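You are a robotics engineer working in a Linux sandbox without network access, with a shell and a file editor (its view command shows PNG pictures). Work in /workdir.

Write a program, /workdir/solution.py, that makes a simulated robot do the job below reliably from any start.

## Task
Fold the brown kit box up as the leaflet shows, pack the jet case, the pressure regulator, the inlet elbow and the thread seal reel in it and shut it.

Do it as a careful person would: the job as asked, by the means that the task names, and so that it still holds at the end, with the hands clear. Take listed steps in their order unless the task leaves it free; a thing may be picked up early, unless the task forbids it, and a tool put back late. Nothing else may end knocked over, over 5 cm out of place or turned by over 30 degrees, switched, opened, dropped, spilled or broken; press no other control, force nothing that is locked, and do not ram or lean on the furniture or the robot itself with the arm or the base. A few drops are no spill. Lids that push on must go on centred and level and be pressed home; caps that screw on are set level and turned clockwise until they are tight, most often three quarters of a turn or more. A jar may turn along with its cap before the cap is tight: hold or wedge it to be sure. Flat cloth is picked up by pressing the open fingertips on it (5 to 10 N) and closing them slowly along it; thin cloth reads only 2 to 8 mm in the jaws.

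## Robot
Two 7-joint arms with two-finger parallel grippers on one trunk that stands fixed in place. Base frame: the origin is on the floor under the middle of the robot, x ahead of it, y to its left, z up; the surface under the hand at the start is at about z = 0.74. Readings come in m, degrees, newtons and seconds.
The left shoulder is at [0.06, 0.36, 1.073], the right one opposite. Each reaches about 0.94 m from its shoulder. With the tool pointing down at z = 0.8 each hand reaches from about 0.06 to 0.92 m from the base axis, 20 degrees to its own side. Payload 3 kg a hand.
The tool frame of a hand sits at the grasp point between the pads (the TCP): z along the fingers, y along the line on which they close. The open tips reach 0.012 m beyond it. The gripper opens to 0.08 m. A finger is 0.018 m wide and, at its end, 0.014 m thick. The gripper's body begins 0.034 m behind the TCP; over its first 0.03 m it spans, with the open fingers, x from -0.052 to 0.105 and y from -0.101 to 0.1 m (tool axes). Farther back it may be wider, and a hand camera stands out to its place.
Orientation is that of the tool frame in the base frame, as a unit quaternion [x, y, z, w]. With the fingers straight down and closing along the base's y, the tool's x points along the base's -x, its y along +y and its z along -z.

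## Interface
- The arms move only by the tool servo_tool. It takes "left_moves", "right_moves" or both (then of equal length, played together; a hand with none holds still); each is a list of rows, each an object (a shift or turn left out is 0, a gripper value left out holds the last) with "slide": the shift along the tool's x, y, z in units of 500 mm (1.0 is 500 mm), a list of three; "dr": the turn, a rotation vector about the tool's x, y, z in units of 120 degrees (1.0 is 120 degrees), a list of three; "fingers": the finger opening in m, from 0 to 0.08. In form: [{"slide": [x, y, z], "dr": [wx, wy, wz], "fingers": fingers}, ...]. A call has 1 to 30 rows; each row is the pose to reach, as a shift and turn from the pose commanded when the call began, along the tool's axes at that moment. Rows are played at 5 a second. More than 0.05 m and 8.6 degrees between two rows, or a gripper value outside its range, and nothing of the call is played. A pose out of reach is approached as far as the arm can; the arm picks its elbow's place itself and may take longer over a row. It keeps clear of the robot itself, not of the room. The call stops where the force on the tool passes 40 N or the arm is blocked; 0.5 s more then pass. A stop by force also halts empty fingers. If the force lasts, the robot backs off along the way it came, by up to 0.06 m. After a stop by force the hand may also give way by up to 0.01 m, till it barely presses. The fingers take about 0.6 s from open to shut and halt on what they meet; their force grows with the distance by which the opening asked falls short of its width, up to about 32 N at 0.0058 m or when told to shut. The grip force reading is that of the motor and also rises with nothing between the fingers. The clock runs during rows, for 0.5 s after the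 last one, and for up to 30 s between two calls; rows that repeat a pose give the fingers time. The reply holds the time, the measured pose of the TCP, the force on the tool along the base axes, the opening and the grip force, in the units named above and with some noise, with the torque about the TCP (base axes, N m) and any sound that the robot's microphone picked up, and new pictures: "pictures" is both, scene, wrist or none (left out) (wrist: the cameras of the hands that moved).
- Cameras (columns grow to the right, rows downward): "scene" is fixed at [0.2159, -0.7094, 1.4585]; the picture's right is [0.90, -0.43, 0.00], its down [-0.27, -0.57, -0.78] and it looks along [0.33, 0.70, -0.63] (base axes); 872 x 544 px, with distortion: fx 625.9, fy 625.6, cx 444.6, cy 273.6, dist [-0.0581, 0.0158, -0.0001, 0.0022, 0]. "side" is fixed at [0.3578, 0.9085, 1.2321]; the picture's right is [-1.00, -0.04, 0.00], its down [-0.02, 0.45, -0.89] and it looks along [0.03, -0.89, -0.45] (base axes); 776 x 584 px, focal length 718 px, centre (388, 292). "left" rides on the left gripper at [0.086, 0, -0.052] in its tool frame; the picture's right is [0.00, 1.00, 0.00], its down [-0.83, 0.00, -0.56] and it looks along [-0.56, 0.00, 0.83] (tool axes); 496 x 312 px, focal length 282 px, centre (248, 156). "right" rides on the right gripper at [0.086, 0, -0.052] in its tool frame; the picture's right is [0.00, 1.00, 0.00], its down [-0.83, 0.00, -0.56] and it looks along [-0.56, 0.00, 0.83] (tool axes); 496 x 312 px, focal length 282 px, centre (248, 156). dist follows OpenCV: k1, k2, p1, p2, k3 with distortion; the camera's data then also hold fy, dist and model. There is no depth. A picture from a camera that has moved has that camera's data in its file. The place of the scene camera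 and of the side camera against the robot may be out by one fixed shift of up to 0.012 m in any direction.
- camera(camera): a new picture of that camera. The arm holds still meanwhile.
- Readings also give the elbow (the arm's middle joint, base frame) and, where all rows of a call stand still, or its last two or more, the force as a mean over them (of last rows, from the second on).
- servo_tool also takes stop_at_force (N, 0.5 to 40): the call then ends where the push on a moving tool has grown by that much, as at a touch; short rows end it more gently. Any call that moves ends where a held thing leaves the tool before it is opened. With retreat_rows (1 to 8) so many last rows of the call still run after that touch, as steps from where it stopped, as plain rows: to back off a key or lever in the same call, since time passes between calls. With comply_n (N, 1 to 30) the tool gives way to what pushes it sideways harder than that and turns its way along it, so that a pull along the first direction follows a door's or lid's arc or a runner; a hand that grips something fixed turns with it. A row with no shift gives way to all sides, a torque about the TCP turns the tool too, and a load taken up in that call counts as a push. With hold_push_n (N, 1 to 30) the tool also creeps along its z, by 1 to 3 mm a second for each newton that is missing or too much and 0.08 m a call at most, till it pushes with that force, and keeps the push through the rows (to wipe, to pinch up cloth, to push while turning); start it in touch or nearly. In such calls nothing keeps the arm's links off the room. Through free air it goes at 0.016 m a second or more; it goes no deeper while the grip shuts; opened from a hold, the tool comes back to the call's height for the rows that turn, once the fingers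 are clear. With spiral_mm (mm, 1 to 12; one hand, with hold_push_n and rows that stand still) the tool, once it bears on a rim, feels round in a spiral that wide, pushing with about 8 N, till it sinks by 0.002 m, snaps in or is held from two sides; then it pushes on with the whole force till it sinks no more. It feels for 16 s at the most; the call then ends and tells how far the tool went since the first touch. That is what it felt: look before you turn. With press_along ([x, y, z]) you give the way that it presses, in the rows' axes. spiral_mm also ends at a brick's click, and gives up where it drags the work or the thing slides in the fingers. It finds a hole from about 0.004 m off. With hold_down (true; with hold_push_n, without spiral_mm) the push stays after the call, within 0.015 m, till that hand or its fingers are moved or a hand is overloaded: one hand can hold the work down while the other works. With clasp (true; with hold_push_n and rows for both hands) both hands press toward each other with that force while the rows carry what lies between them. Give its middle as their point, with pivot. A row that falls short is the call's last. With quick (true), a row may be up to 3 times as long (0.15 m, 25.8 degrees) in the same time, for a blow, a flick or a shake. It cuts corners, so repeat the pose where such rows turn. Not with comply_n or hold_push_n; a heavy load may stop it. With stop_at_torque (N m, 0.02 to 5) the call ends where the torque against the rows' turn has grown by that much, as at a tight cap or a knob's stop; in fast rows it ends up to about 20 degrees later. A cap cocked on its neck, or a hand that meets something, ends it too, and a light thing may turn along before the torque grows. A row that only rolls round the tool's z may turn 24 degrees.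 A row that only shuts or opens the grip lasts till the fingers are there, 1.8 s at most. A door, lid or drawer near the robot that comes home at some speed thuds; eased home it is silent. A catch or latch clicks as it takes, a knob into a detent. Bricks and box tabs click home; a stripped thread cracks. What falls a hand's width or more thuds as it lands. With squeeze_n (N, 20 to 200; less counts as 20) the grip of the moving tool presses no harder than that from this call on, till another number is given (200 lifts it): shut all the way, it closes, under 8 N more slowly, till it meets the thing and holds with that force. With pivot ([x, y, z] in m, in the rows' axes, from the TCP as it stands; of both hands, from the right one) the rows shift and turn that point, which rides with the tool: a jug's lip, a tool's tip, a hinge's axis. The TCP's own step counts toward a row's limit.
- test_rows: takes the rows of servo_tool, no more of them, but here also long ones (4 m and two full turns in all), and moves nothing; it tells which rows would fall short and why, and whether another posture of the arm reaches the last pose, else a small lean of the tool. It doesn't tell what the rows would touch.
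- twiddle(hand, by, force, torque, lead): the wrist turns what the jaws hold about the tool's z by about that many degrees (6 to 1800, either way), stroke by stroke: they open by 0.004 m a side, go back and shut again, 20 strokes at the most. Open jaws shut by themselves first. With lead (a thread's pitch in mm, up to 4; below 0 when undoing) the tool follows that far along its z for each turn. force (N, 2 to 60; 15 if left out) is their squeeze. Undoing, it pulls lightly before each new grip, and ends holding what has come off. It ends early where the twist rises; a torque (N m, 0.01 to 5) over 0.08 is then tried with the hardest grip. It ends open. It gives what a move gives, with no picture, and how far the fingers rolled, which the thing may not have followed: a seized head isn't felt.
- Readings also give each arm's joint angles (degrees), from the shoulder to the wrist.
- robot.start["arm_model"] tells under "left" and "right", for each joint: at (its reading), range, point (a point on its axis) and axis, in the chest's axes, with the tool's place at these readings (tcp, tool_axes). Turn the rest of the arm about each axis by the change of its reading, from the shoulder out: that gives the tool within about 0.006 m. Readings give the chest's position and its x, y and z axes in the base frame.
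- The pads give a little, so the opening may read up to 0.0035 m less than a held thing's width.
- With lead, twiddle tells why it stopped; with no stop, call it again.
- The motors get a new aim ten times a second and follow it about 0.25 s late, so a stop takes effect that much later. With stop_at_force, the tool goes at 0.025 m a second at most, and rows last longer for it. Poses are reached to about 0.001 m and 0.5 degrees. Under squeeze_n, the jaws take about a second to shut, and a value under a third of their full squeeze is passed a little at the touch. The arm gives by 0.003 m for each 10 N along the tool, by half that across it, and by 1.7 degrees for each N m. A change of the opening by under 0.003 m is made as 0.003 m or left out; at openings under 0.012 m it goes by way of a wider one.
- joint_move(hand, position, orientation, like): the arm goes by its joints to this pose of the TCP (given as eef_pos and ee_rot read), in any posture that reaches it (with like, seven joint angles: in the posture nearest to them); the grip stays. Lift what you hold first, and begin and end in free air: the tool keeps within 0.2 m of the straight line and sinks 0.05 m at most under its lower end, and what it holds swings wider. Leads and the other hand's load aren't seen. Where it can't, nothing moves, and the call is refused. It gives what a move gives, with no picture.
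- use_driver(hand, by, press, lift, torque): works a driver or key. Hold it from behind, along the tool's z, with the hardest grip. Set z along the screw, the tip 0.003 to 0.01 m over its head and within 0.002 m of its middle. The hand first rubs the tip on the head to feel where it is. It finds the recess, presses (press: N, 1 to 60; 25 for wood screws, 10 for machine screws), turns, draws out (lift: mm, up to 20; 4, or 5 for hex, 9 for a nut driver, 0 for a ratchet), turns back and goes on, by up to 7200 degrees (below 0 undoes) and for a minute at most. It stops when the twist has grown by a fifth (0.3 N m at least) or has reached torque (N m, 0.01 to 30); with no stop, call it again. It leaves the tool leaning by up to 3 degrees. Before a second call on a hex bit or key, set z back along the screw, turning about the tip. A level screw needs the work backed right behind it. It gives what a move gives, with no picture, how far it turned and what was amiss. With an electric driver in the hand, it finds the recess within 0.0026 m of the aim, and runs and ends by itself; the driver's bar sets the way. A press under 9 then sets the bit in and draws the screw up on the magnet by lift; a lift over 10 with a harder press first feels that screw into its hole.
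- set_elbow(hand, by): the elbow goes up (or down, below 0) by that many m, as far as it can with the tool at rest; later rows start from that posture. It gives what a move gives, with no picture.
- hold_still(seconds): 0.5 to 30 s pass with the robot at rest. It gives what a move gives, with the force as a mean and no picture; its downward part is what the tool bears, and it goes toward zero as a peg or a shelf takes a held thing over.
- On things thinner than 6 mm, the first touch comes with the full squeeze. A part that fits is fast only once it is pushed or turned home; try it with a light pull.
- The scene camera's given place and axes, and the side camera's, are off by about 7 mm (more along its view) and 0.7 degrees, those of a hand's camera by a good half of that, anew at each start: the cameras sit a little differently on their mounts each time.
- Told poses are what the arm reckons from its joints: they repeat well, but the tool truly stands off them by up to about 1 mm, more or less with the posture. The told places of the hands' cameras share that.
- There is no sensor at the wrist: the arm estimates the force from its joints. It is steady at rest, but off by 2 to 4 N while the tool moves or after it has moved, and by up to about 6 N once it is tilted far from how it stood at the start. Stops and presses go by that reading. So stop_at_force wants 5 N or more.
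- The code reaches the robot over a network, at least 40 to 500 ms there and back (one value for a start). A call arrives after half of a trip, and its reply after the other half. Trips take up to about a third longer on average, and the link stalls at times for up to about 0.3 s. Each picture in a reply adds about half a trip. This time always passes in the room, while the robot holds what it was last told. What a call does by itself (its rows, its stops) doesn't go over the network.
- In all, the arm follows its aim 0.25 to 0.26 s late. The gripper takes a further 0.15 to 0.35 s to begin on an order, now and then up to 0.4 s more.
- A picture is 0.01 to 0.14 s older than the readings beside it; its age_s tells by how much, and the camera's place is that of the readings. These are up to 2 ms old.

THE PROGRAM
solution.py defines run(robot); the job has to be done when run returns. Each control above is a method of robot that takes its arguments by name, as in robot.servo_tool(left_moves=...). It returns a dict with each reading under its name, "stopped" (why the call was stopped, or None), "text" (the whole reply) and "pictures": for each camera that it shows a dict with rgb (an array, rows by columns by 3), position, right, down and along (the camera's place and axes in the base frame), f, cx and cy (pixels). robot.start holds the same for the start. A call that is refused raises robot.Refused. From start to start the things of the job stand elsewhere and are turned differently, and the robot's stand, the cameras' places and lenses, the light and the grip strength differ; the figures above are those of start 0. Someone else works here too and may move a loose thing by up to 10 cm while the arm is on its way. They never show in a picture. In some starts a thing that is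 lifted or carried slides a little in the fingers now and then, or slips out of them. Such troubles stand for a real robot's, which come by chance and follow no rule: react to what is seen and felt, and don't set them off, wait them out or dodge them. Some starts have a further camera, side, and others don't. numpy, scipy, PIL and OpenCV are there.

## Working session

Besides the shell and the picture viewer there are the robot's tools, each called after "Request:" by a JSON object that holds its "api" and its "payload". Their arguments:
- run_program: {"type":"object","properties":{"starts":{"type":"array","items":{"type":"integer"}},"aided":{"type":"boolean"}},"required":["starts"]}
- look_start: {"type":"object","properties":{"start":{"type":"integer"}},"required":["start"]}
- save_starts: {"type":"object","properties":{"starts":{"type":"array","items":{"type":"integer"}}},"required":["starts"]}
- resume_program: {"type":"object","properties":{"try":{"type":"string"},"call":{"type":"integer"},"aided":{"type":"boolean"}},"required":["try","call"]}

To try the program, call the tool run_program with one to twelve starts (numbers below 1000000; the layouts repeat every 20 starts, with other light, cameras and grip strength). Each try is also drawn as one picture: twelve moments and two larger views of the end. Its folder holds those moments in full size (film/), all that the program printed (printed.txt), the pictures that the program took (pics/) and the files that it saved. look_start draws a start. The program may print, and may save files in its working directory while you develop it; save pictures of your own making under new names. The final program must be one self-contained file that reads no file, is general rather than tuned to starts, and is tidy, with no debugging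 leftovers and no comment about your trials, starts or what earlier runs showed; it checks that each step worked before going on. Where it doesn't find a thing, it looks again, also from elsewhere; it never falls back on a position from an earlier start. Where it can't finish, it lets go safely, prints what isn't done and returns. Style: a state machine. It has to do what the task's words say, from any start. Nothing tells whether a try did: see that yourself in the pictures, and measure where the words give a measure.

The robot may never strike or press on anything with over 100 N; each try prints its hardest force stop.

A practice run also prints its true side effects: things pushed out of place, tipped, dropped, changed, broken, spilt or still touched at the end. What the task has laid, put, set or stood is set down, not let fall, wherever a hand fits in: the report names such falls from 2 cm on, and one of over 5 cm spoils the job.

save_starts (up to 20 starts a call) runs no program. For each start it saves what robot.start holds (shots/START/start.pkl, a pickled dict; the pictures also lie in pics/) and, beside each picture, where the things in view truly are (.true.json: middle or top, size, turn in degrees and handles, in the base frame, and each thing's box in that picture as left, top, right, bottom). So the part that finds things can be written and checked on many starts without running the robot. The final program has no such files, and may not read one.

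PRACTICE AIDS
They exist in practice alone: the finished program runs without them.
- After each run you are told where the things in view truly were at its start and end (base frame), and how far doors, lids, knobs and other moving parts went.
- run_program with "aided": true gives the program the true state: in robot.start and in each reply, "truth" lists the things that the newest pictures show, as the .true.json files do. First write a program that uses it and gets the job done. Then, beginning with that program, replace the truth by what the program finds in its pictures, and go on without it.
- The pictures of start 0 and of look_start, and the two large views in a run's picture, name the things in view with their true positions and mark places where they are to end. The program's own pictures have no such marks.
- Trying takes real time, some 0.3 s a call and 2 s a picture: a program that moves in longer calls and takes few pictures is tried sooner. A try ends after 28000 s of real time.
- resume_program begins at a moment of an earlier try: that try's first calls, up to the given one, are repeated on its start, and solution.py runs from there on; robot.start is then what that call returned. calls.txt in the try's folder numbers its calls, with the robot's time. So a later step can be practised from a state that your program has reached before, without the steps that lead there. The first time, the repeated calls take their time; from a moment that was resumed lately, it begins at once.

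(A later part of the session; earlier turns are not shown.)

```bash
cd /workdir; sed -n 391,783p p6_job.py
```

```text
                    best = (cost, Pose(centre, axes))
        return best[1]

    def pick(self, hand, name):
        """Take a part from where it now is."""
        kind = PARTS[name]
        opening = min(OPEN, kind.width + 0.024)
        for _ in range(5):
            grip = self.choose_grip(hand, name)
            self.travel({hand: grip.shifted(Z * 0.085)._replace(opening=OPEN)})
            near = Grid(grip.place[:2] - 0.14, grip.place[:2] + 0.14, 0.001)
            if name not in self.note_parts([self.look(hand)], near):
                self.search_parts([name])
                self.rest(*HANDS)
                continue
            earlier, grip = grip, self.choose_grip(hand, name)
            if np.linalg.norm(grip.place - earlier.place) < 0.012:
                break
        else:
            raise Trouble(f'the {name} is not where it was seen')
        self.arms.move(hand, grip.shifted(Z * 0.06)._replace(opening=opening), grip.shifted(Z * 0.022, 0.02))
        if self.arms.move(hand, grip._replace(step=0.005), touch=10):
            raise Trouble(f'a finger met something by the {name}')
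        self.arms.grip(hand, 0.0)
        if abs(self.arms.width(hand) - kind.width) > 0.006:
            raise Trouble(f'the {name} is not between the fingers')
        self.load = (hand, name, self.arms.aim[hand])

    def carry(self, *poses, touch=None):
        """Move with the part in the fingers, noting where it gets to."""
        hand, name, _ = self.load
        before = self.arms.measured(hand)
        try:
            self.arms.move(hand, *poses, touch=touch, laden=True)
        finally:
            (place, turn), after = self.parts[name], self.arms.measured(hand)
            swing = after.axes @ before.axes.T
            self.parts[name] = (after.place[:2] + swing[:2, :2] @ (place - before.place[:2]),
                                turn + np.degrees(np.arctan2(swing[1, 0], swing[0, 0])))
        if self.arms.width(hand) < 0.3 * PARTS[name].width:
            raise Trouble(f'the {name} slipped out')

    def set_down(self, pose):
        hand = self.load[0]
        self.carry(pose.shifted(Z * 0.016, 0.02))
        self.carry(pose.shifted(Z * 0.0005, 0.003), touch=8)
        self.load = None
        self.arms.grip(hand, min(OPEN, self.arms.width(hand) + 0.008))
        self.arms.move(hand, self.arms.aim[hand].shifted(Z * 0.03, 0.015), self.arms.aim[hand].shifted(Z * 0.08))

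    def check_packed(self):
        """See that every part that was put into the box lies in its place."""
        hand, other = sorted(HANDS, key=lambda key: np.linalg.norm(self.arms.aim[key].place - self.box.origin()))
        self.rest(other)
        view = self.check(hand, 0.04 * self.own_end(hand) + 0.2 * Z)
        for name in self.packed:
            spots = self.box.world(disc(0.014) + (*PARTS[name].slot, PARTS[name].seen_at))
            if sample(foreign(view, self.box), view.project(spots)[0][None]).mean() < 0.4:
                self.packed.remove(name)
                raise Trouble(f'the {name} is not in its place')

    def work_zone(self):
        """Distance to what the blank and the fingers will sweep while the box is folded."""
        goal = self.site.work_place(self.box.flip)
        swept = [goal.world(rectangle(-0.175, 0.175, -0.28, 0.38)), self.box.world(rectangle(-0.19, 0, -0.01, 0.06))]
        for share in np.linspace(0, 1, 8):
            swept += footprint(goal.but({key: goal.state[key] + share * (self.box.state[key] - goal.state[key])
                                         for key in POSE}))
        return ROOM.distance_to(ROOM.paint(swept))

    def free_spot(self, name, zone):
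        """The nearest place for a part that is out of the way and easy to reach."""
        spots = ROOM.points
        reach = np.linalg.norm(np.abs(spots) - (0.06, 0.36), axis=-1)
        cost = np.linalg.norm(spots - self.parts[name][0], axis=-1)
        lacks = [3 * (0.06 - zone), 3 * (0.05 - self.site.to_edge), 0.13 - self.site.to_stand, 0.37 - reach,
                 reach - 0.7, 0.15 - np.abs(spots[..., 1]), 10 * (0.02 - self.site.to_edge)]
        lacks += [0.11 - np.linalg.norm(spots - place, axis=-1) for key, (place, _) in self.parts.items() if key != name]
        cost += 30 * sum(np.maximum(lack, 0) for lack in lacks)
        return spots[np.unravel_index(np.argmin(cost), cost.shape)]


TABLE_GRID = Grid((0.15, -0.85), (0.95, 0.85), 0.002)
HAND_OUTLINE = [(0.105, 0), (-0.052, 0)] + [(x, y) for x in (-0.03, 0.03) for y in (-0.1, -0.05, 0.05, 0.1)]


class Job(Skills):
    """The state machine.  Each state looks first, does what is left of its step and names the next state."""

    def survey(self):
        for spread in (0.3, 0.18, 0.42):
            views = self.overview(spread)
            try:
                self.box = search_box(views, [Box(0, 0, yaw, flip) for flip in (1, -1) for yaw in range(-90, 90, 3)])
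                self.track(views)
                break
            except Trouble:
                self.box = None
        else:
            raise Trouble('the blank cannot be found')
        self.site = Site(views, self.box)
        self.search_parts(PARTS, views)
        return 'calibrate'

    def calibrate(self):
        """Measure how the cameras sit on the hands, from views of the flat blank with the wrists turned."""
        views = []
        for yaw, x, height in ((-90, 0, 0.2), (-90, 0, 0.08), (0, -0.08, 0.2), (60, -0.04, 0.13)):
            self.travel({hand: Pose(self.box.world((x, y, height + TIP)), rot(Z, yaw * SIDE[hand]) @ DOWN, OPEN)
                         for hand, y in ((self.front, -0.14), (self.back, 0.26))})
            views += [self.look(hand) for hand in HANDS]
        box, agreeing = fit_box(views, self.box, POSE, (0.02, 0.012, 0.006, 0.003, 0.002), HANDS)
        if agreeing < 200 or max(share_of_table([view], box) for view in views) > 0.06:
            self.mounts.update({hand: np.zeros(6) for hand in HANDS})
            raise Trouble('the blank has moved')
        self.box = box
        return 'clear'

    def clear(self):
        """Set aside the parts that lie where the box is to be folded."""
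        zone = self.work_zone()
        in_the_way = [name for name, (place, _) in self.parts.items() if ROOM.read(zone, place) < 0.042]
        if not in_the_way:
            return 'near_side'
        name = max(in_the_way, key=lambda key: abs(self.parts[key][0][1]))
        hand = 'left' if self.free_spot(name, zone)[1] > 0 else 'right'
        self.rest(*[other for other in HANDS if other != hand])
        self.pick(hand, name)
        spot, grip = self.free_spot(name, zone), self.arms.aim[hand]
        goal = Pose(vec(*spot, grip.place[2]) + DOWN @ grip.axes.T @ vec(*(grip.place[:2] - self.parts[name][0]), 0), DOWN)
        self.carry(grip.shifted(Z * LOW, 0.016), goal.shifted(Z * LOW, 0.03))
        self.set_down(goal)
        return 'clear'

    def near_side(self):
        self.fold_side(-1)
        return 'shift'

    def shift(self):
        self.inspect()
        if self.near_work_place(1.5):
            return 'far_side'
        self.slide_to_work_place()
        return 'shift'

    def far_side(self):
        self.fold_side(1)
        return 'ears'

    def ears(self):
        names = [('ear', s, e) for e in (-1, 1) for s in (1, -1)]
        self.inspect(*[angles(name, -48, 95) for name in names])
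        left = [name for name in names if self.box.state[name] < 60]
        if left:
            self.hold_down(self.back, (0, 0.265, CARD), FROM_BACK)
            for _, s, e in left:
                self.fold_ear(s, e)
            return 'ears'
        return 'front_wall'

    def front_wall(self):
        """Raise the front wall by the inner wall's edge, pushing so that it creases at the wall top."""
        hand, viewpoint = self.front, (0, -0.2, 0.17)
        finger = self.finger(vec(0, -BASE_Y, 0), -Y, -X)
        self.inspect(STRIP)
        self.hold_down(self.back, (0, 0.122, CARD), FROM_BACK, push=16)
        for _ in range(4):
            self.check(hand, viewpoint, STRIP)
            if self.box.state['front'] > 18 and self.box.state['top'] + self.box.state['inner'] > 28:
                return 'roll_over'
            _, y, z = self.box.spot('inner', 0, FRONT_EDGE)
            self.catch_edge(hand, finger, -y - BASE_Y, z, 8)
            way = arc(0.1, 0, 40) + [on_strip(*p) for p in (
                (25, 45, 0.051), (35, 70, 0.05), (47, 86, 0.049), (58, 88, 0.048))]
            self.arms.move(hand, *[finger(*p) for p in way if p[1] > z - 0.013 or p[0] < 0])
            self.arms.wait(0.5)
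            self.arms.move(hand, finger(0.03, 0.09, 0.015), finger(0.08, 0.105, 0.03))
            self.box = self.box.but({'front': 30.0, 'top': 45.0})
        raise Trouble('the front wall does not come up')

    def roll_over(self):
        """One finger stands the front wall up, the other rolls the inner wall over the ears; the palm presses the tabs home."""
        hand = self.front

        def astride(y, z, tilt, gap, step=0.008):
            return self.at((0, y, z), rot(X, tilt) @ DOWN, (0, -gap / 2, TIP), gap, step)

        if self.box.state['front'] < 80:
            self.arms.clicks = 0
        height = np.clip(self.box.spot('front', 0, -LID_Y)[2] - 0.002, 0.016, 0.028)
        closing = [(-0.080, 0.03, 25, 0.052), (-0.081, 0.03, 15, 0.044), (-0.081, 0.024, 0, 0.034),
                   (-0.081, 0.018, 0, 0.024), (-0.0825, 0.009, 0, 0.024)]
        if self.box.state['front'] > 36 and self.box.state['top'] + self.box.state['inner'] > 60:
            # The upper finger passes over an inner wall that has been rolled before, and catches it later.
            way = [(-0.15, height, 40, OPEN), (-0.105, 0.028, 40, OPEN),
                   *[(-0.081, 0.04, 40, gap) for gap in (OPEN, 0.075, 0.07, 0.065, 0.06)], *closing[:3]]
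        else:
            way = [(-0.15, height, 40, 0.06), (-0.081, 0.028, 40, 0.06), closing[0]]
        self.travel({hand: astride(-0.21, *way[0][1:], step=0.03)})
        self.arms.move(hand, *[astride(*p) for p in way])
        self.lift_off(self.back)        # from here on the box has to follow the fingers
        self.arms.move(hand, *[astride(*p) for p in closing if p not in way])
        for y, gap in ((-0.082, 0.02), (-0.081, 0.016), (-0.080, 0.012)):
            self.arms.move(hand, astride(y, 0.009, 0, gap))
        for _ in range(3):
            self.press_wall_top(hand)
            if self.arms.clicks >= 2:
                break
        x, y, _ = self.box.world(Y * (self.box.local(self.arms.measured(hand).place) - WALL_TOP))
        self.box = self.box.but({'x': x, 'y': y, **LOCKED})         # the wall is where the fingers hold it
        self.arms.grip(hand, 0.03)
        self.check(hand, (0, -0.2, 0.17), STRIP)
        if self.box.state['front'] < 80 or (self.arms.clicks < 2 and self.visits['roll_over'] < 3):
            raise Trouble('the tabs have not clicked home')
        self.box = self.box.but(LOCKED)
        return 'back_wall'

    def back_wall(self):
        self.take_flap()
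        self.lift_cover()
        self.check_cover()
        return 'wings'

    def wings(self):
        hand = self.front
        if hand not in self.holding:
            self.inspect(COVER, *[angles(('wing', s), 0, 100) for s in (1, -1)])
        self.flatten_cover()
        for s in (1, -1):
            name, viewpoint = ('wing', s), (0.04 * s, 0.09, 0.16)
            finger = self.finger(vec(s * WING_X, 0.208, 0), s * X, -Y)
            self.check(hand, viewpoint, angles(name, 0, 100))
            if self.box.state[name] < 85:
                self.raise_edge(hand, name, finger, WING, viewpoint)
                self.stand_up(hand, name, finger, WING)
                self.fold_over(hand, finger, WING, 0.007)
                self.box = self.box.but({name: 96.0})
                self.check(hand, viewpoint, angles(name, 30, 110))
            self.expect(name, 85, 'a wing does not stay in')
        return 'flap'

    def flap(self):
        self.take_flap()
        self.crease_flap(0)
        self.arms.grip(self.back, 0.05)
        self.inspect(COVER)
        self.expect('flap', 40, 'the flap does not stay in')
        return 'pack'

    def pack(self):
        """Put the next part in its place, carrying it low till it nears the box."""
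        if self.packed:
            self.check_packed()
        left = [name for name in PARTS if name not in self.packed]
        if not left:
            return 'raise_lid'
        name, kind = left[0], PARTS[left[0]]
        hand = 'left' if self.parts[name][0][1] > self.box.state['y'] + 0.1 * self.box.flip else 'right'
        self.rest(*[other for other in HANDS if other != hand])
        self.pick(hand, name)
        grip, place = self.arms.aim[hand], self.parts[name][0]
        goal = self.at((*kind.slot, CARD + PART_TIP), upright(self.own_end(hand)) if kind.across else DOWN)
        goal = goal.shifted(goal.axes @ grip.axes.T @ vec(*(grip.place[:2] - place), 0))
        x, y, _ = self.box.local(grip.place)
        gate = Pose(self.box.world((0, 0.37 if hand == self.back else -0.14, PART_TIP + TIP)), goal.axes)
        low = [] if abs(x) < 0.15 and -0.14 < y < 0.37 else [gate.shifted(Z * LOW, 0.03)]
        self.carry(grip.shifted(Z * LOW, 0.016), *low, (gate if low else grip).shifted(Z * OVER, 0.03),
                   goal.shifted(Z * OVER, 0.03), goal.shifted(Z * OVER))
        self.set_down(goal)
        self.packed.append(name)
        return 'pack'

    def raise_lid(self):
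        """Bring the lid so far off the table that a finger gets behind it."""
        self.take_flap()
        self.lift_cover()
        self.crease_flap(30)
        self.check_cover()
        self.expect('flap', 40, 'the flap does not stay in')
        return 'shut'

    def shut(self):
        """The back hand swings the lid over; the front hand steadies the tray and tucks the flap in."""
        front, back = self.front, self.back

        def behind(slope, wall, along, lean=42, step=0.015):
            edge = HALF if slope + lean > 180 else -HALF
            return self.at(on_lid(slope, wall, along, -0.001), rot(X, -lean) @ upright(Y), (edge, 0, TIP), 0.07, step)

        def tuck(y, z, lean=19, step=0.01):
            return self.at((0, y, z), rot(X, lean) @ upright(-Y), (-HALF, 0, TIP), OPEN, step)

        if front not in self.holding:
            self.inspect(AJAR)
            if self.box.state['back'] < 18:
                return 'raise_lid'
            self.hold_tray()
        if self.box.state['back'] + self.box.state['lid'] < 60:
            way = [behind(19, 19, 0.22, 45, 0.03), behind(19, 19, 0.14, 45, 0.02), *[behind(*p, 45) for p in (
                (35, 35, 0.135), (50, 50, 0.13), (65, 65, 0.125), (80, 80, 0.115), (88, 88, 0.09), (92, 90, 0.075),
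                (102, 90, 0.07), (110, 90, 0.07), (120, 90, 0.07))]]
        else:
            # A lid that has been shut before is pushed at its hinge, or its wings would land on the ears.
            way = [behind(20, 20, 0.06).shifted(Z * 0.017), *[behind(wall + 45, wall, 0.014, step=0.008) for wall in range(50, 91, 10)],
                   behind(135, 90, 0.04, step=0.008)]
        self.travel({back: way[0]})
        self.arms.move(back, *way[1:], behind(135, 90, 0.07))
        self.lift_off(front)
        self.arms.move(front, tuck(-0.125, 0.08, 30, 0.03), tuck(-0.125, 0.08))
        self.arms.move(back, *[behind(slope, 90, 0.054, step=0.005) for slope in (140, 150, 158)])
        self.arms.move(front, *[tuck(*p) for p in ((-0.10, 0.075), (-0.091, 0.073), (-0.087, 0.068), (-0.082, 0.065),
                                                   (-0.076, 0.063), (-0.069, 0.062), (-0.063, 0.061))])
        self.arms.play({back: [behind(slope, 90, 0.054, step=0.002) for slope in (167, 173)],
                        front: [tuck(-0.064, 0.061), tuck(-0.069, 0.061)]})
        if np.linalg.norm(self.arms.force(back)) > 18:
            raise Trouble('the flap is caught on the front wall')
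        self.arms.move(front, tuck(-0.1, 0.075), tuck(-0.2, 0.12, step=FAST))
        self.arms.move(back, behind(177, 90, 0.054, 25, 0.004), behind(180, 90, 0.054, 15, 0.004))
        for _ in range(2 * self.visits['verify']):
            self.arms.wait(30)          # a lid that has sprung open is held till its creases have eased
        self.arms.move(back, self.arms.aim[back].shifted(Z * 0.02, 0.004))
        self.box = self.box.but({'back': 89.0, 'lid': 90.0, 'flap': 88.0, ('wing', 1): 92.0, ('wing', -1): 92.0})
        return 'verify'

    def verify(self):
        self.inspect(AJAR)
        if self.box.state['back'] + self.box.state['lid'] < 172:
            print('The lid does not stay shut.')
            return 'shut'
        self.rest(*HANDS)
        return None

    def let_go(self):
        """Put a held part back, open the fingers and draw both hands up and away."""
        if self.load:
            hand, name, grip = self.load
            self.arms.wait(1.0)
            if self.arms.width(hand) > 0.3 * PARTS[name].width:
                now = self.arms.aim[hand]
                self.carry(now.shifted(Z * (grip.place[2] + OVER - now.place[2]), 0.02), grip.shifted(Z * OVER, 0.03))
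                self.set_down(grip)
            self.load = None
        for hand in sorted(HANDS, key=lambda key: key in self.holding):     # a hand that holds the box down goes last
            among_parts = self.packed and np.all(np.abs(self.box.local(self.arms.aim[hand].place)) < (0.09, 0.07, 0.045))
            self.arms.grip(hand, min(OPEN, self.arms.width(hand) + 0.01) if among_parts else OPEN)
            self.rest(hand)

    def relocate(self):
        """Find the box again, wherever it has got to."""
        views = self.overview()
        yaw = self.box.state['yaw']
        self.box = search_box(views, [self.box.but({'yaw': yaw + turn}) for turn in range(-45, 46, 3)])
        self.track(views, *self.scans)

    def run(self, state='survey'):
        troubled = False
        while state:
            self.visits[state] += 1
            if self.visits[state] > (16 if state in ('clear', 'pack') else 6):
                return self.give_up(state)
            try:
                if troubled:
                    self.let_go()
                    if self.box:
                        self.relocate()
                    if state in IN_PLACE and not self.near_work_place(4):
                        self.slide_to_work_place()
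                    troubled = False
                state = getattr(self, state)()
            except (Trouble, self.arms.robot.Refused) as trouble:
                print(f'{STEPS[state]}: {trouble}')
                state, troubled = BEGIN_AGAIN.get(state, state), True
        print('The box is folded, packed and shut.')

    def give_up(self, state):
        try:
            self.let_go()
        except (Trouble, self.arms.robot.Refused) as trouble:
            print(f'letting go: {trouble}')
        print('Not done:', ', '.join(list(STEPS.values())[list(STEPS).index(state):]))


STEPS = {'survey': 'finding the things', 'calibrate': 'measuring the blank', 'clear': 'making room',
         'near_side': 'the near side', 'shift': 'placing the blank', 'far_side': 'the far side', 'ears': 'the ears',
         'front_wall': 'the front wall', 'roll_over': 'locking the front wall',
         'back_wall': 'the back wall', 'wings': 'the wings', 'flap': 'the flap',
         'pack': 'packing', 'raise_lid': 'raising the lid', 'shut': 'shutting the lid', 'verify': 'checking the lid'}
BEGIN_AGAIN = {'roll_over': 'front_wall'}
IN_PLACE = list(STEPS)[list(STEPS).index('far_side'):list(STEPS).index('shut')]


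def run(robot):
    Job(robot).run()
```

```bash
cd /workdir; cat p3_vision.py p4_site.py
```

```text
# ---------------------------------------------------------------- pictures

CAMERA_PLACE = vec(0.086, 0, -0.052)                            # a hand camera in its tool frame
CAMERA_AXES = np.array([(0, 1, 0), (-0.83, 0, -0.56), (-0.56, 0, 0.83)]).T
MOUNT_ERROR = [0.003, 0.003, 0.006, 0.006, 0.006, 0.006]       # m and rad, in the camera's axes


class View:
    """One picture of a hand camera.  mounts holds the measured error of each camera's mount."""

    def __init__(self, picture, hand, mounts, opening):
        self.hand, self.mounts = hand, mounts
        self.told_place = np.array(picture['position'], float)
        self.told_axes = np.column_stack([picture[k] for k in ('right', 'down', 'along')])
        self.focal = vec(picture['f'], picture.get('fy', picture['f']))
        self.middle = vec(picture['cx'], picture['cy']) - 0.5
        self.dist = picture.get('dist')
        self.rgb = cv2.GaussianBlur(np.asarray(picture['rgb'], np.float32), (0, 0), 0.6)
        self.shape = self.rgb.shape[:2]
        red, green, blue = np.moveaxis(self.rgb + 1, 2, 0)
        self.warmth = np.log(red / green)
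        self.yellow = np.log(green / blue)
        self.table = (self.warmth < -0.33) & (self.yellow > -0.03)
        self.card = (self.warmth > 0.04) & (self.warmth < 0.62) & (self.yellow > 0.1) & (self.yellow < 0.8)
        self.contrast = red - 0.8 * green
        self.clear = self.past_fingers(opening)

    def past_fingers(self, opening):
        """Mask of the pixels that the hand's own fingers leave free."""
        mask = np.ones(self.shape, np.uint8)
        for s in (1, -1):
            corners = np.array([(x, s * (opening / 2 + y), z) for z, wide, thick in ((0.016, 0.012, 0.018), (-0.025, 0.017, 0.035))
                                for x in (-wide, wide) for y in (-0.005, thick)])
            local = (corners - CAMERA_PLACE) @ CAMERA_AXES
            cv2.fillConvexPoly(mask, cv2.convexHull(np.int32(local[:, :2] / local[:, 2:] * self.focal + self.middle)), 0)
        return mask.astype(bool)

    def camera(self, mount=None):
        mount = self.mounts[self.hand] if mount is None else mount
        return self.told_place + self.told_axes @ mount[:3], self.told_axes @ cv2.Rodrigues(mount[3:])[0]

    def project(self, points, mount=None):
        """Pixels of base-frame points, and how far in front of the camera they are."""
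        place, axes = self.camera(mount)
        local = (points - place) @ axes
        flat = local[..., :2] / np.maximum(local[..., 2:], 0.005)
        if self.dist is not None:
            k1, k2, p1, p2, k3 = self.dist
            x, y = np.moveaxis(flat, -1, 0)
            r2 = np.minimum(x * x + y * y, 2.0)
            k = 1 + r2 * (k1 + r2 * (k2 + r2 * k3))
            flat = np.stack([x * k + 2 * p1 * x * y + p2 * (r2 + 2 * x * x),
                             y * k + 2 * p2 * x * y + p1 * (r2 + 2 * y * y)], -1)
        return flat * self.focal + self.middle, local[..., 2]

    def ground(self):
        """Where each pixel's ray meets the plane of the table top."""
        place, axes = self.camera()
        flat = (np.stack(np.indices(self.shape)[::-1], -1) - self.middle) / self.focal
        rays = flat @ axes[:, :2].T + axes[:, 2]
        return place + rays * (TABLE - place[2]) / np.minimum(rays[..., 2:], -0.01)

    def silhouette(self, box):
        """Mask of the pixels that the box would cover."""
        place, axes = self.camera()
        mask = np.zeros(self.shape, np.uint8)
        for slab in box.slabs().values():
            faces = [clip_behind(face, place + 0.02 * axes[:, 2], axes[:, 2]) for face in slab]
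            corners = np.vstack(faces)
            if len(corners) >= 3:
                hull = cv2.convexHull(np.int32(self.project(corners)[0] * 16))
                cv2.fillConvexPoly(mask, hull, 1, shift=4)
        return mask


def clip_behind(polygon, point, normal):
    """The part of a polygon that lies in front of a plane."""
    ahead = (polygon - point) @ normal
    if ahead.min() >= 0:
        return polygon
    kept = []
    for a, b, da, db in zip(polygon, np.roll(polygon, -1, axis=0), ahead, np.roll(ahead, -1)):
        if da >= 0:
            kept.append(a)
        if da * db < 0:
            kept.append(a + (b - a) * da / (da - db))
    return np.array(kept).reshape(-1, 3)


def sample(image, pixels, outside=0.0):
    pixels = np.float32(pixels)
    return cv2.remap(np.float32(image), pixels[..., 0], pixels[..., 1], cv2.INTER_LINEAR, borderValue=outside)


def match_outline(view, box, reach, unknown=()):
    """Pair points of the model's outline with card-to-table edges up to reach metres away.

    Returns, for each panel: flat points, edge pixels, edge normals, metres per pixel."""
    mask = view.silhouette(box)
    matches = {}
    for name, (axes, shift) in box.frames().items():
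        rim = RIMS[name]
        flat = np.stack([np.concatenate([rim, np.full(rim.shape[:2] + (1,), z)], -1) for z in (0, CARD)], 1)
        pixels, depth = view.project(flat @ axes.T + shift)
        along = pixels[:, 0, 1] - pixels[:, 0, 0]
        normal = along[:, ::-1] * (1, -1) / (np.linalg.norm(along, axis=1, keepdims=True) + 1e-9)
        rows = np.tile(np.arange(len(rim)), 2)
        normal = np.vstack([normal, -normal])
        face = np.argmax(np.einsum('nfk,nk->nf', pixels[rows, :, 0], normal), axis=1)
        flat, pixels, depth = flat[rows, face, 0], pixels[rows, face, 0], depth[rows, face, 0]
        probe = sample(mask, pixels[:, None] + normal[:, None] * vec(-3.5, -1.5, 2, 4)[:, None], 0.5)
        keep = (probe[:, :2].min(1) > 0.6) & (probe[:, 2:].max(1) < 0.4) & (depth > 0.04)
        if not keep.any() or hangs_on(name, unknown):
            continue
        flat, pixels, normal, scale = flat[keep], pixels[keep], normal[keep], depth[keep] / view.focal[0]
        span = int(reach / scale.min()) + 6
        steps = np.arange(-span, span + 1)
        line = pixels[:, None] + normal[:, None] * steps[:, None]
        contrast, card, table = (sample(image, line) for image in (view.contrast, view.card, view.table))
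        before, after = contrast[:, 4:-5], contrast[:, 5:-4]
        edge = ((before > 0) & (after <= 0) & (np.maximum(card[:, :-9], card[:, 2:-7]) > 0.5)
                & (np.minimum(table[:, 7:-2], table[:, 9:]) > 0.5))
        offset = steps[4:-5] + before / np.maximum(before - after, 1e-6)
        distance = np.where(edge, np.abs(offset), np.inf)
        best = np.argmin(distance, axis=1)
        rows = np.arange(len(best))
        found = distance[rows, best] <= reach / scale + 1
        if found.any():
            seen = pixels + normal * offset[rows, best][:, None]
            matches[name] = (flat[found], seen[found], normal[found], scale[found])
    return matches


def fit_box(views, box, slack, reaches=(0.012, 0.006, 0.003, 0.002), calibrate=(), unknown=()):
    """Adjust the entries of box.state named in slack (name: expected error) to the pictures.

    The mounts of the hands in calibrate are adjusted along with them; panels that hang on an unknown
    crease are left out.  Returns the box and the number of edge points that agree."""
    names = list(slack)
    mounts = views[0].mounts
    spread = np.concatenate([list(slack.values())] + [MOUNT_ERROR for _ in calibrate])
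    prior = np.concatenate([[box.state[n] for n in names]] + [np.zeros(6) for _ in calibrate])
    values = np.concatenate([prior[:len(names)]] + [mounts[hand] for hand in calibrate])

    def unpack(v):
        own = dict(zip(calibrate, v[len(names):].reshape(-1, 6)))
        return box.but(dict(zip(names, v))), own

    def misfit(v):
        model, own = unpack(v)
        frames = model.frames()
        parts = [np.zeros(0)]
        for view, found in zip(views, matches):
            if found:
                points = np.vstack([m[0] @ frames[n][0].T + frames[n][1] for n, m in found.items()])
                seen, normal, scale = (np.concatenate([m[k] for m in found.values()]) for k in (1, 2, 3))
                gap = np.sum((view.project(points, own.get(view.hand))[0] - seen) * normal, axis=1)
                parts.append(gap * scale / np.hypot(0.0005, 0.6 * scale))
        return np.concatenate(parts)

    for reach in reaches:
        matches = [match_outline(view, unpack(values)[0], reach, unknown) for view in views]
        for _ in range(3):
            gaps = misfit(values)
            slopes = np.column_stack([(misfit(values + step) - gaps) / 0.01 for step in np.diag(spread * 0.01)])
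            weights = 0.2 / (1 + (gaps / max(1.5, reach / 0.002)) ** 2) ** 2
            normal = slopes.T @ (slopes * weights[:, None]) + np.eye(len(values))
            pull = slopes.T @ (weights * gaps) + (values - prior) / spread
            values = values - spread * np.linalg.solve(normal, pull)
        mounts.update(unpack(values)[1])
    return unpack(values)[0], int(np.sum(np.abs(misfit(values)) < 2))


def angles(name, low, high):
    return [{name: float(angle)} for angle in range(low, high + 1, 3)]


def likeliest(views, box, candidates, site):
    """The change of crease angles that explains the pictures best; of equally good ones, the smallest."""
    shapes = [box.but(changes) for changes in candidates]
    costs = vec(*[sum(abs(angle - box.state[name]) for name, angle in changes.items()) / 2 for changes in candidates])
    for view in views:
        bare = site.is_bare(view.ground())      # elsewhere, other things may have the colour of the card
        surely_card, surely_not = view.card & bare, np.where(bare, view.table, ~view.card)
        for k, shape in enumerate(shapes):
            costs[k] += np.count_nonzero(np.where(view.silhouette(shape), surely_not, surely_card) & view.clear)
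    return shapes[np.argmin(costs)]


def share_of_table(views, box):
    """The share of the model's silhouette in which the pictures show bare table."""
    masks = [(cv2.erode(view.silhouette(box), np.ones((5, 5))) > 0) & view.clear for view in views]
    return sum(view.table[mask].sum() for view, mask in zip(views, masks)) / max(1, sum(m.sum() for m in masks))


# ---------------------------------------------------------------- the table, the leaflet and the parts

class Grid:
    """A level raster: rows along the base's x, columns along its y."""

    def __init__(self, low, high, cell):
        self.low, self.cell = vec(*low), cell
        self.points = np.stack(np.meshgrid(*[np.arange(a, b, cell) for a, b in zip(low, high)], indexing='ij'), -1)
        self.shape = self.points.shape[:2]

    def pixels(self, view, height):
        points = np.concatenate([self.points, np.full(self.shape + (1,), TABLE + height)], -1)
        return view.project(points)[0]

    def index(self, points):
        """(column, row) of points, as OpenCV counts."""
        return ((np.asarray(points)[..., :2] - self.low) / self.cell)[..., ::-1]

    def paint(self, polygons):
        mask = np.zeros(self.shape, np.uint8)
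        for polygon in polygons:
            cv2.fillPoly(mask, [np.int32(self.index(polygon) * 16)], 1, shift=4)
        return mask

    def distance_to(self, mask):
        return cv2.distanceTransform(np.uint8(mask == 0), cv2.DIST_L2, 5) * self.cell

    def read(self, image, points):
        index = self.index(points)
        return sample(image, index if index.ndim == 3 else index.reshape(1, -1, 2)).reshape(index.shape[:-1])


ROOM = Grid((0.0, -0.95), (1.05, 0.95), 0.004)


def footprint(box):
    return [face for slab in box.slabs().values() for face in slab]


def rectangle(x0, x1, y0, y1):
    return np.array([(x0, y0, 0), (x1, y0, 0), (x1, y1, 0), (x0, y1, 0)], float)


def best_match(score, grid, outlines, band):
    """Slide each outline (polygons about the origin) over score; returns (merit, index, place)."""
    reach = max(np.abs(polygon[:, :2]).max() for outline in outlines for polygon in outline) + band
    half = int(reach / grid.cell) + 1
    stencil = Grid((-half * grid.cell,) * 2, ((half + 0.5) * grid.cell,) * 2, grid.cell)
    padded = cv2.copyMakeBorder(np.float32(score), half, half, half, half, cv2.BORDER_CONSTANT, value=0)
    best = (-np.inf, 0, None)
    for index, outline in enumerate(outlines):
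        inside = stencil.paint(outline)
        around = (stencil.distance_to(inside) < band) & (inside == 0)
        template = np.float32(inside / inside.sum() - around / around.sum()) / 2
        _, merit, _, (column, row) = cv2.minMaxLoc(cv2.matchTemplate(padded, template, cv2.TM_CCORR))
        if merit > best[0]:
            best = (merit, index, grid.points[row, column])
    return best


def search_box(views, shapes):
    """Look for the box anywhere on the table; shapes are its possible flips and turns."""
    score, seen = np.zeros(ROOM.shape), np.full(ROOM.shape, 1e-6)
    for view in views:
        pixels = ROOM.pixels(view, 0.3 * shapes[0].height())
        score += sample(view.clear * np.where(view.card, 1.0, np.where(view.table, -1.0, -0.4)), pixels)
        seen += sample(view.clear, pixels)
    shapes = [shape.but({'x': 0, 'y': 0}) for shape in shapes]
    merit, index, (x, y) = best_match(score / seen, ROOM, [footprint(shape) for shape in shapes], 0.03)
    if merit < 0.45:
        raise Trouble('the box is not to be seen')
    return shapes[index].but({'x': x, 'y': y})


def large_patches(mask, area):
    """The connected patches of a mask of the room that cover more than that many square metres."""
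    _, labels, stats, _ = cv2.connectedComponentsWithStats(cv2.morphologyEx(np.uint8(mask), cv2.MORPH_OPEN, np.ones((3, 3))))
    return np.uint8(np.isin(labels, 1 + np.flatnonzero(stats[1:, cv2.CC_STAT_AREA] * ROOM.cell ** 2 > area)))


class Site:
    """Where the table top and the leaflet's stand are."""

    def __init__(self, views, box):
        green = np.any([sample(view.table & view.clear, ROOM.pixels(view, 0)) > 0.5 for view in views], 0)
        hull = cv2.convexHull(cv2.findNonZero(large_patches(green, 0.08)))
        top = cv2.fillConvexPoly(np.zeros(ROOM.shape, np.uint8), hull, 1)
        self.to_edge = ROOM.distance_to(top == 0)
        seen = np.any([sample(view.clear, ROOM.pixels(view, 0)) > 0.5 for view in views], 0)
        taken = (self.to_edge > 0.012) & seen & ~green & (ROOM.distance_to(ROOM.paint(footprint(box))) > 0.008)
        self.to_stand = ROOM.distance_to(large_patches(taken, 0.01))

    def is_bare(self, points):
        return (ROOM.read(self.to_edge, points) > 0.008) & (ROOM.read(self.to_stand, points) > 0.008)

    def work_place(self, flip):
        """The pose in which both hands can work all round the box."""
        shape = Box(0, -0.06 * flip, 0, flip)
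        rim = np.vstack([np.linspace((x, -0.2, 0), (x, 0.33, 0), 40) for x in (-0.15, 0.15)])
        best = None
        for x in np.arange(0.38, 0.553, 0.004):
            points = shape.but({'x': x}).world(rim)
            cost = (abs(x - 0.54) + 30 * max(0, 0.065 - ROOM.read(self.to_stand, points).min())
                    + 6 * max(0, 0.015 - ROOM.read(self.to_edge - ROOM.distance_to(self.to_edge > 0), points).min()))
            if best is None or cost < best[0]:
                best = (cost, x)
        return shape.but({'x': best[1]})


def disc(radius):
    return np.array([(radius * cos(a), radius * sin(a), 0) for a in range(0, 360, 20)])


class Kind(NamedTuple):
    outline: list           # polygons, seen from above
    area: float
    seen_at: float          # height at which that outline shows
    period: float           # degrees after which it looks the same
    width: float            # between the fingers
    grips: list             # (point, direction in which the fingers close), in the outline's frame
    slot: tuple             # its place in the box
    across: bool            # there the fingers close along the box's x, else along its y


PARTS = {
    'jet case': Kind([rectangle(-0.03, 0.03, -0.018, 0.018)], 0.0023, 0.011, 180, 0.036,
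                     [((0, 0), 90)], (-0.043, -0.020), False),
    'pressure regulator': Kind([rectangle(-0.02, 0.02, -0.02, 0.02), rectangle(-0.033, 0.033, -0.007, 0.007)],
                               0.002, 0.016, 180, 0.040, [((0, 0), 90)], (0.041, -0.019), False),
    'inlet elbow': Kind([rectangle(-0.022, 0.022, -0.022, -0.003), rectangle(-0.022, -0.003, -0.022, 0.022)],
                        0.0013, 0.012, 360, 0.042, [((0, -0.008), 0), ((-0.008, 0), 90)], (-0.040, 0.036), True),
    'thread seal reel': Kind([disc(0.025)], 0.0022, 0.010, 1, 0.050,
                             [((0, 0), angle) for angle in range(0, 180, 15)], (0.036, 0.037), True)}


def foreign(view, box):
    """Mask of the pixels that show neither the table nor the box's card."""
    own = cv2.dilate(view.silhouette(box), np.ones((7, 7))) > 0
    card = view.card & own
    if card.sum() > 200:
        warmth, yellow = np.median(view.warmth[card]), np.median(view.yellow[card])
        card = own & (np.abs(view.warmth - warmth) < 0.09) & (np.abs(view.yellow - yellow) < 0.22)
    dim = view.rgb.max(2) < 0.3 * np.median(view.rgb.max(2))
    return (view.warmth > -0.25) & ~card & ~(dim & own) & view.clear


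def name_by_colour(warmth, yellow):
    if np.mean((warmth > 0.5) & (yellow < 0.2 * warmth)) > 0.1:
        return 'pressure regulator'
    if np.mean((yellow > 0.55) & (yellow > 2 * warmth)) > 0.3:
        return 'thread seal reel'
    if np.mean((warmth > 0.33) & (yellow < 1.3 * warmth)) > 0.12:
        return 'jet case'
    if np.mean(yellow > 0.15) > 0.4:
        return 'inlet elbow'
    return None


def match_part(kind, points):
    """How well a kind's outline covers a blob's points, and its place and turn then."""
    patch = Grid((-0.06, -0.06), (0.06, 0.06), 0.001)
    outside = patch.distance_to(patch.paint(kind.outline))
    centre = patch.points[outside == 0].mean(0)
    best = (np.inf, None, None)
    for turn in np.arange(0.0, kind.period, 2):
        axes = rot(Z, turn)[:2, :2]
        place = points.mean(0) - axes @ centre
        stray = np.sqrt(np.mean(patch.read(outside, np.clip((points - place) @ axes, -0.058, 0.058)) ** 2))
        if stray < best[0]:
            best = (stray, place, turn)
    return best


def find_parts(view, box, site, grid):
    """name: (misfit, place, turn) of each part that a picture shows within grid."""
    height = 0.011
    pixels = grid.pixels(view, height)
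    clear = sample(view.clear, pixels) > 0.99
    odd = np.uint8((sample(foreign(view, box), pixels) > 0.5) & site.is_bare(grid.points))
    odd = cv2.morphologyEx(odd, cv2.MORPH_OPEN, np.ones((2 * round(0.0028 / grid.cell) + 1,) * 2))
    warmth, yellow = sample(view.warmth, pixels), sample(view.yellow, pixels)
    camera = view.camera()[0]
    found = {}
    for contour in cv2.findContours(odd, cv2.RETR_EXTERNAL, cv2.CHAIN_APPROX_NONE)[0]:
        blob = cv2.fillPoly(np.zeros_like(odd), [contour], 1)
        whole = clear[cv2.dilate(blob, np.ones((3, 3))) > 0].all()
        blob = blob > 0
        name = name_by_colour(warmth[blob], yellow[blob])
        if name and whole and 0.5 < blob.sum() * grid.cell ** 2 / PARTS[name].area < 2.0:
            misfit, place, turn = match_part(PARTS[name], grid.points[blob])
            place = place + (camera[:2] - place) * (PARTS[name].seen_at - height) / (camera[2] - TABLE - height)
            if misfit < found.get(name, (0.006,))[0]:
                found[name] = (misfit, place, turn)
    return found
```

```bash
cd /workdir; cat dev.py build.py; cat cl.sh; cat ed.py; cat fv.py; ls runs | tail -30
```

```text
# ================= development harness
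import pickle, base64, zlib, traceback, time
np.set_printoptions(precision=1, suppress=True, linewidth=200)
_LOG = open('log.txt', 'w')
class _Stop(BaseException): pass
class _Proxy:
    def __init__(s, robot, n): s._r = robot; s.n = n; s.start = robot.start; s.Refused = robot.Refused; s.T = {}; s.seen = {}; s.clock = robot.start['clock']; s.last = robot.start
    def __getattr__(s, name):
        f = getattr(s._r, name)
        def call(**k):
            pickle.dump(dict(_snap(_J), state=_ST[-1], site=None), _SN); _SN.flush()
            try: r = f(**k)
            except s.Refused as e:
                s.n += 1; log('REFUSED', name, e); raise
            s.n += 1; s.clock = r.get('clock', s.clock); s.last = r
            if name == 'camera': s.T.update({t['name'].replace('brown kit box ', ''): dict(t, n=s.n) for t in r.get('truth', [])})
            extra = [l for l in r['text'].split('\n') if l and not l.startswith(('left_', 'right_', 'left joints', 'right joints', 'chest', 'clock', 'stops'))]
            if name in ('servo_tool', 'joint_move', 'set_elbow'):
                for h in HANDS:
                    if h + '_moves' in k or k.get('hand') == h:
                        p = vec(*r[h + '_eef_pos']); b = _J.box
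                        F = vec(*r[h + '_force'])
                        _LOG.write(f"      #{s.n} t{s.clock:.0f} {name[2] if name[2]=='t' else name[0]} {h[0]} {(b.local(p) if b else p)*1000} F{F@b.axes() if b else F} w{r[h+'_gripper_width']*1000:.1f} q{[round(a) for a in r[h+'_joint angles']]}".replace(', ', ' ') + s.changes(r) + '\n')
            if extra and name != 'camera': log('  txt', str(extra)[:260])
            if name == 'camera' and k['camera'] != 'scene' and (PEEK == '1' or _ST[-1] in PEEK.split(',')): s.camera(camera='scene')
            return r
        return call
    def changes(s, r):
        out = ''
        for t in r.get('truth', []):
            n = t['name'].replace('brown kit box ', ''); v = t.get('now')
            if v is not None and abs(v - s.seen.get(n, 0)) > 2: s.seen[n] = v; out += ' ' + ''.join(w[0] for w in n.split()).upper() + f'={v:.0f}'
            if n == 'brown kit box':
                v = vec(*t['centre'], t['yaw'] / 1000 * 1.5)
                if np.abs(v - s.seen.get(n, 0)).max() > 0.0025: s.seen[n] = v; out += f" B{t['centre']}{t['yaw']}"
        return out
def log(*a):
    _LOG.write(f'#{_P.n} t{_P.clock:.0f} ' + ' '.join(map(str, a)) + '\n'); _LOG.flush()
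def _tname(k, flip):
    if isinstance(k, str): return {'front': 'front wall', 'top': 'wall top', 'inner': 'inner wall', 'back': 'back wall', 'lid': 'lid', 'flap': 'lid flap'}.get(k)
    side = 'right' if k[1] * flip > 0 else 'left'
    return side + {'side': ' side', 'wing': ' lid wing'}.get(k[0], (' front ear' if k[-1] < 0 else ' back ear'))
def _short(k): return k if isinstance(k, str) else k[0][0].upper() + ''.join('nf'[v > 0] if i == 0 else 'FB'[v > 0] for i, v in enumerate(k[1:]))
def report(tag, box, since):
    T = {n: t for n, t in _P.T.items() if t['n'] >= since}; B = T.get('brown kit box'); s = box.state
    out = f"{tag} ({s['x']:.3f},{s['y']:.3f},{s['yaw']:.1f})"
    if B: out += f" err({(s['x']-B['centre'][0])*1000:.1f},{(s['y']-B['centre'][1])*1000:.1f},{wrap(s['yaw']-B['yaw'],180):.1f}) tilt{B['tilt']}"
    for k in PANELS:
        t = T.get(_tname(k, box.flip), {}).get('now')
        if abs(s[k]) > 1.5 or (t is not None and abs(t) > 1.5): out += f" {_short(k)}={s[k]:.0f}" + ('' if t is None else f'/{t:.0f}')
    log(out)
_fit = fit_box
def fit_box(views, box, slack, *a, **k):
    r = _fit(views, box, slack, *a, **k)
    if 'unknown' in k: return r
    report(f'  fit n{r[1]} sh{share_of_table(views, r[0]):.3f}', r[0], _P.n - len(views) * (2 if PEEK == '1' or _ST[-1] in PEEK.split(',') else 1) + 1)
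    pickle.dump(dict(views=[v.pic for v in views], before=(box.state, box.flip), after=r[0].state, slack=slack, mounts=_J.mounts, T=_P.T), open(f'fit_{_P.n}.pkl', 'wb')) if KEEP else 0
    return r
_vinit = View.__init__
def _vi(s, picture, hand, mounts, opening): _vinit(s, picture, hand, mounts, opening); s.pic = (picture, hand, opening)
View.__init__ = _vi
_note = Skills.note_parts
def _np(self, views, grid):
    f = _note(self, views, grid)
    log('  parts', *[f"{n.split()[-1]}({p[0]:.3f},{p[1]:.3f},{a:.0f})" + (f"err{(p-_P.T[n]['centre'][:2])*1000}{wrap(a-_P.T[n]['yaw'],PARTS[n].period):.0f}" if n in _P.T else '') for n, (m, p, a) in f.items()])
    return f
Skills.note_parts = _np
_SN = open('snap.pkl', 'wb')
def _snap(self):
    d = {k: v for k, v in self.__dict__.items() if k not in ('arms', 'box', 'site', 'check', 'load')}
    return dict(d=d, box=self.box and (self.box.state, self.box.flip), site=self.site and self.site.__dict__, aim={h: tuple(p) for h, p in self.arms.aim.items()}, n=_P.n)
def _wrap_state(name):
    f = getattr(Job, name)
    def g(self):
        S = dict(_snap(self), state=name)
        open(f'state_{_P.n}_{name}.b64', 'wb').write(base64.b64encode(zlib.compress(pickle.dumps(S))))
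        log('STATE', name); _ST.append(name)
        if name in STOP_AT: raise _Stop()
        try: return f(self)
        except Trouble as e:
            log('TROUBLE', name, str(e)[:200], [f'{fr.name}' for fr in traceback.extract_tb(e.__traceback__)][1:5]); _P.troubles = getattr(_P, '_t', None)
            _TR.append(name)
            if len(_TR) > MAX_TROUBLE: raise _Stop()
            raise
    setattr(Job, name, g)
_TR = []; _ST = ['']
for _n in STEPS: _wrap_state(_n)
_Proxy._t = None
def run(robot):
    global _P, _J
    S = RESUME and pickle.loads(zlib.decompress(base64.b64decode(RESUME)))
    _P = _Proxy(robot, S['n'] if S else 0); _J = job = Job(_P); state = 'survey'
    if S:
        job.__dict__.update(S['d']); state = FROM or S['state']
        if S['box']: job.box = Box(0, 0, 0, S['box'][1]).but(S['box'][0])
        if S['site']: job.site = Site.__new__(Site); job.site.__dict__.update(S['site'])
        job.arms.aim = {h: Pose(*p) for h, p in S['aim'].items()}
    try: job.run(state)
    except _Stop: print('stopped by harness', _TR)
    except Exception: log(traceback.format_exc()); print(traceback.format_exc()[-600:])
    log('END')
import sys,glob
# build.py [final] [stop=a,b] [resume=RUN:CALL] [from=state] [max=N] [keep=1]
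A=dict((a.split('=')+[''])[:2] for a in sys.argv[1:])
src='\n\n'.join(open(f).read().rstrip('\n')+'\n' for f in('p1_base.py','p2_model.py','p3_vision.py','p4_site.py','p5_arms.py','p6_job.py'))
if 'final' not in A:
    R=None
    if 'resume' in A:
        r,n=A['resume'].split(':'); f=glob.glob(f'runs/{r}*/state_{n}_*.b64') or glob.glob(f'runs/{r}*/state_*_{n}.b64')
        if f: f=sorted(f,key=lambda x:int(x.split('state_')[1].split('_')[0]))[0]; print(f); R=open(f).read()
        else:
            import pickle,zlib,base64
            site=pickle.loads(zlib.decompress(base64.b64decode(open(sorted(glob.glob(f'runs/{r}/state_*.b64'))[-1]).read())))['site']
            fh=open(f'runs/{r}/snap.pkl','rb')
            while (S:=pickle.load(fh))['n']<int(n): pass
            S['site']=site; print(S['n'],S['state']); R=base64.b64encode(zlib.compress(pickle.dumps(S))).decode()
    src+=f"\nSTOP_AT={A.get('stop','').split(',')!r}\nMAX_TROUBLE={int(A.get('max',2))}\nKEEP={int(A.get('keep',1))}\nPEEK={A.get('peek','')!r}\nFROM={A.get('from')!r}\nRESUME={R!r}\n"+open('dev.py').read()
    if 'extra' in A: src+=open(A['extra']).read()
open('solution.py','w').write(src); compile(src,'solution.py','exec')
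#!/bin/bash
# cl.sh RUN_startN firstcall lastcall [q] : compact log by call numbers
awk -v a=$2 -v b=$3 '{n=$1; sub("#","",n); if(n+0>=a && n+0<=b) print}' runs/$1/log.txt | sed -E 's/ S[fn]=[^ ]+//g; s/ E[fn][FB]=[^ ]+//g; s/^ +//; s/  +/ /g; s/\[ /[/g; s/ \]/]/g; s/(-?[0-9]+)\.[0-9]? /\1 /g; s/(-?[0-9]+)\.[0-9]?\]/\1]/g; s/ \(the readings.*//; s/ t[0-9]+ / /' | if [ -z "$4" ]; then sed -E 's/ q\[[^]]*\]//'; else cat; fi | grep -E "${G:-.}" | cut -c1-${W:-160} | head -${N:-70}
def sub(f,*pairs):
    s=open(f).read()
    for a,b in zip(pairs[::2],pairs[1::2]):
        assert s.count(a)==1,(s.count(a),a)
        s=s.replace(a,b)
    open(f,'w').write(s)
def method(f,name,new):
    import re
    s=open(f).read(); m=re.search(r'^( *)def '+name+r'\(.*?(?=^\1(def |# )|^\S|\Z)' if True else '',s,re.S|re.M)
    i=m.start(); ind=m.group(1); L=s[i:].split('\n'); n=1
    while n<len(L) and (not L[n].strip() or L[n].startswith(ind+' ')): n+=1
    while not L[n-1].strip(): n-=1
    open(f,'w').write(s[:i]+new.strip('\n')+('\n' if new.strip() else '')+'\n'.join(L[n+(0 if new.strip() else 1):]))
# fv.py RUN_start calls... : overlay fitted model on the views of fit_N.pkl
import sys,pickle,glob
exec(''.join(open(f).read()+'\n' for f in('p1_base.py','p2_model.py','p3_vision.py','p4_site.py')))
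def loadfit(run,n):
    d=pickle.load(open(glob.glob(f'runs/{run}*/fit_{n}.pkl')[0],'rb')); V=[View(p,h,d['mounts'],o) for p,h,o in d['views']]
    return d,V,Box(0,0,0,d['before'][1]).but(d['before'][0]),Box(0,0,0,d['before'][1]).but(d['after'])
if __name__=='__main__':
  ims=[]
  for a in sys.argv[1:]:
    if not a.isdigit(): run=a; continue
    d,V,b0,b=loadfit(run,a)
    for v in V:
        im=np.uint8(v.rgb[:,:,::-1]).copy()
        cv2.drawContours(im,cv2.findContours(v.silhouette(b),cv2.RETR_LIST,cv2.CHAIN_APPROX_NONE)[0],-1,(255,0,255),1); cv2.putText(im,f'{run} {a}',(3,12),0,0.4,(0,255,255)); ims.append(im)
  c=min(3,len(ims)) if len(ims)!=4 else 2
  while len(ims)%c: ims.append(ims[0]*0)
  cv2.imwrite('tmp/a.png',np.vstack([np.hstack(ims[i:i+c]) for i in range(0,len(ims),c)]))
065_start4
065_start5
065_start6
065_start8
066_start0
067_start0
068_start5
069_start5
070_start10
070_start11
070_start13
070_start14
070_start15
070_start16
070_start17
070_start8
071_start13
072_start20
072_start23
072_start26
072_start27
072_start29
072_start31
072_start32
072_start33
072_start38
072_start39
073_start33
074_start33
075_start33
```

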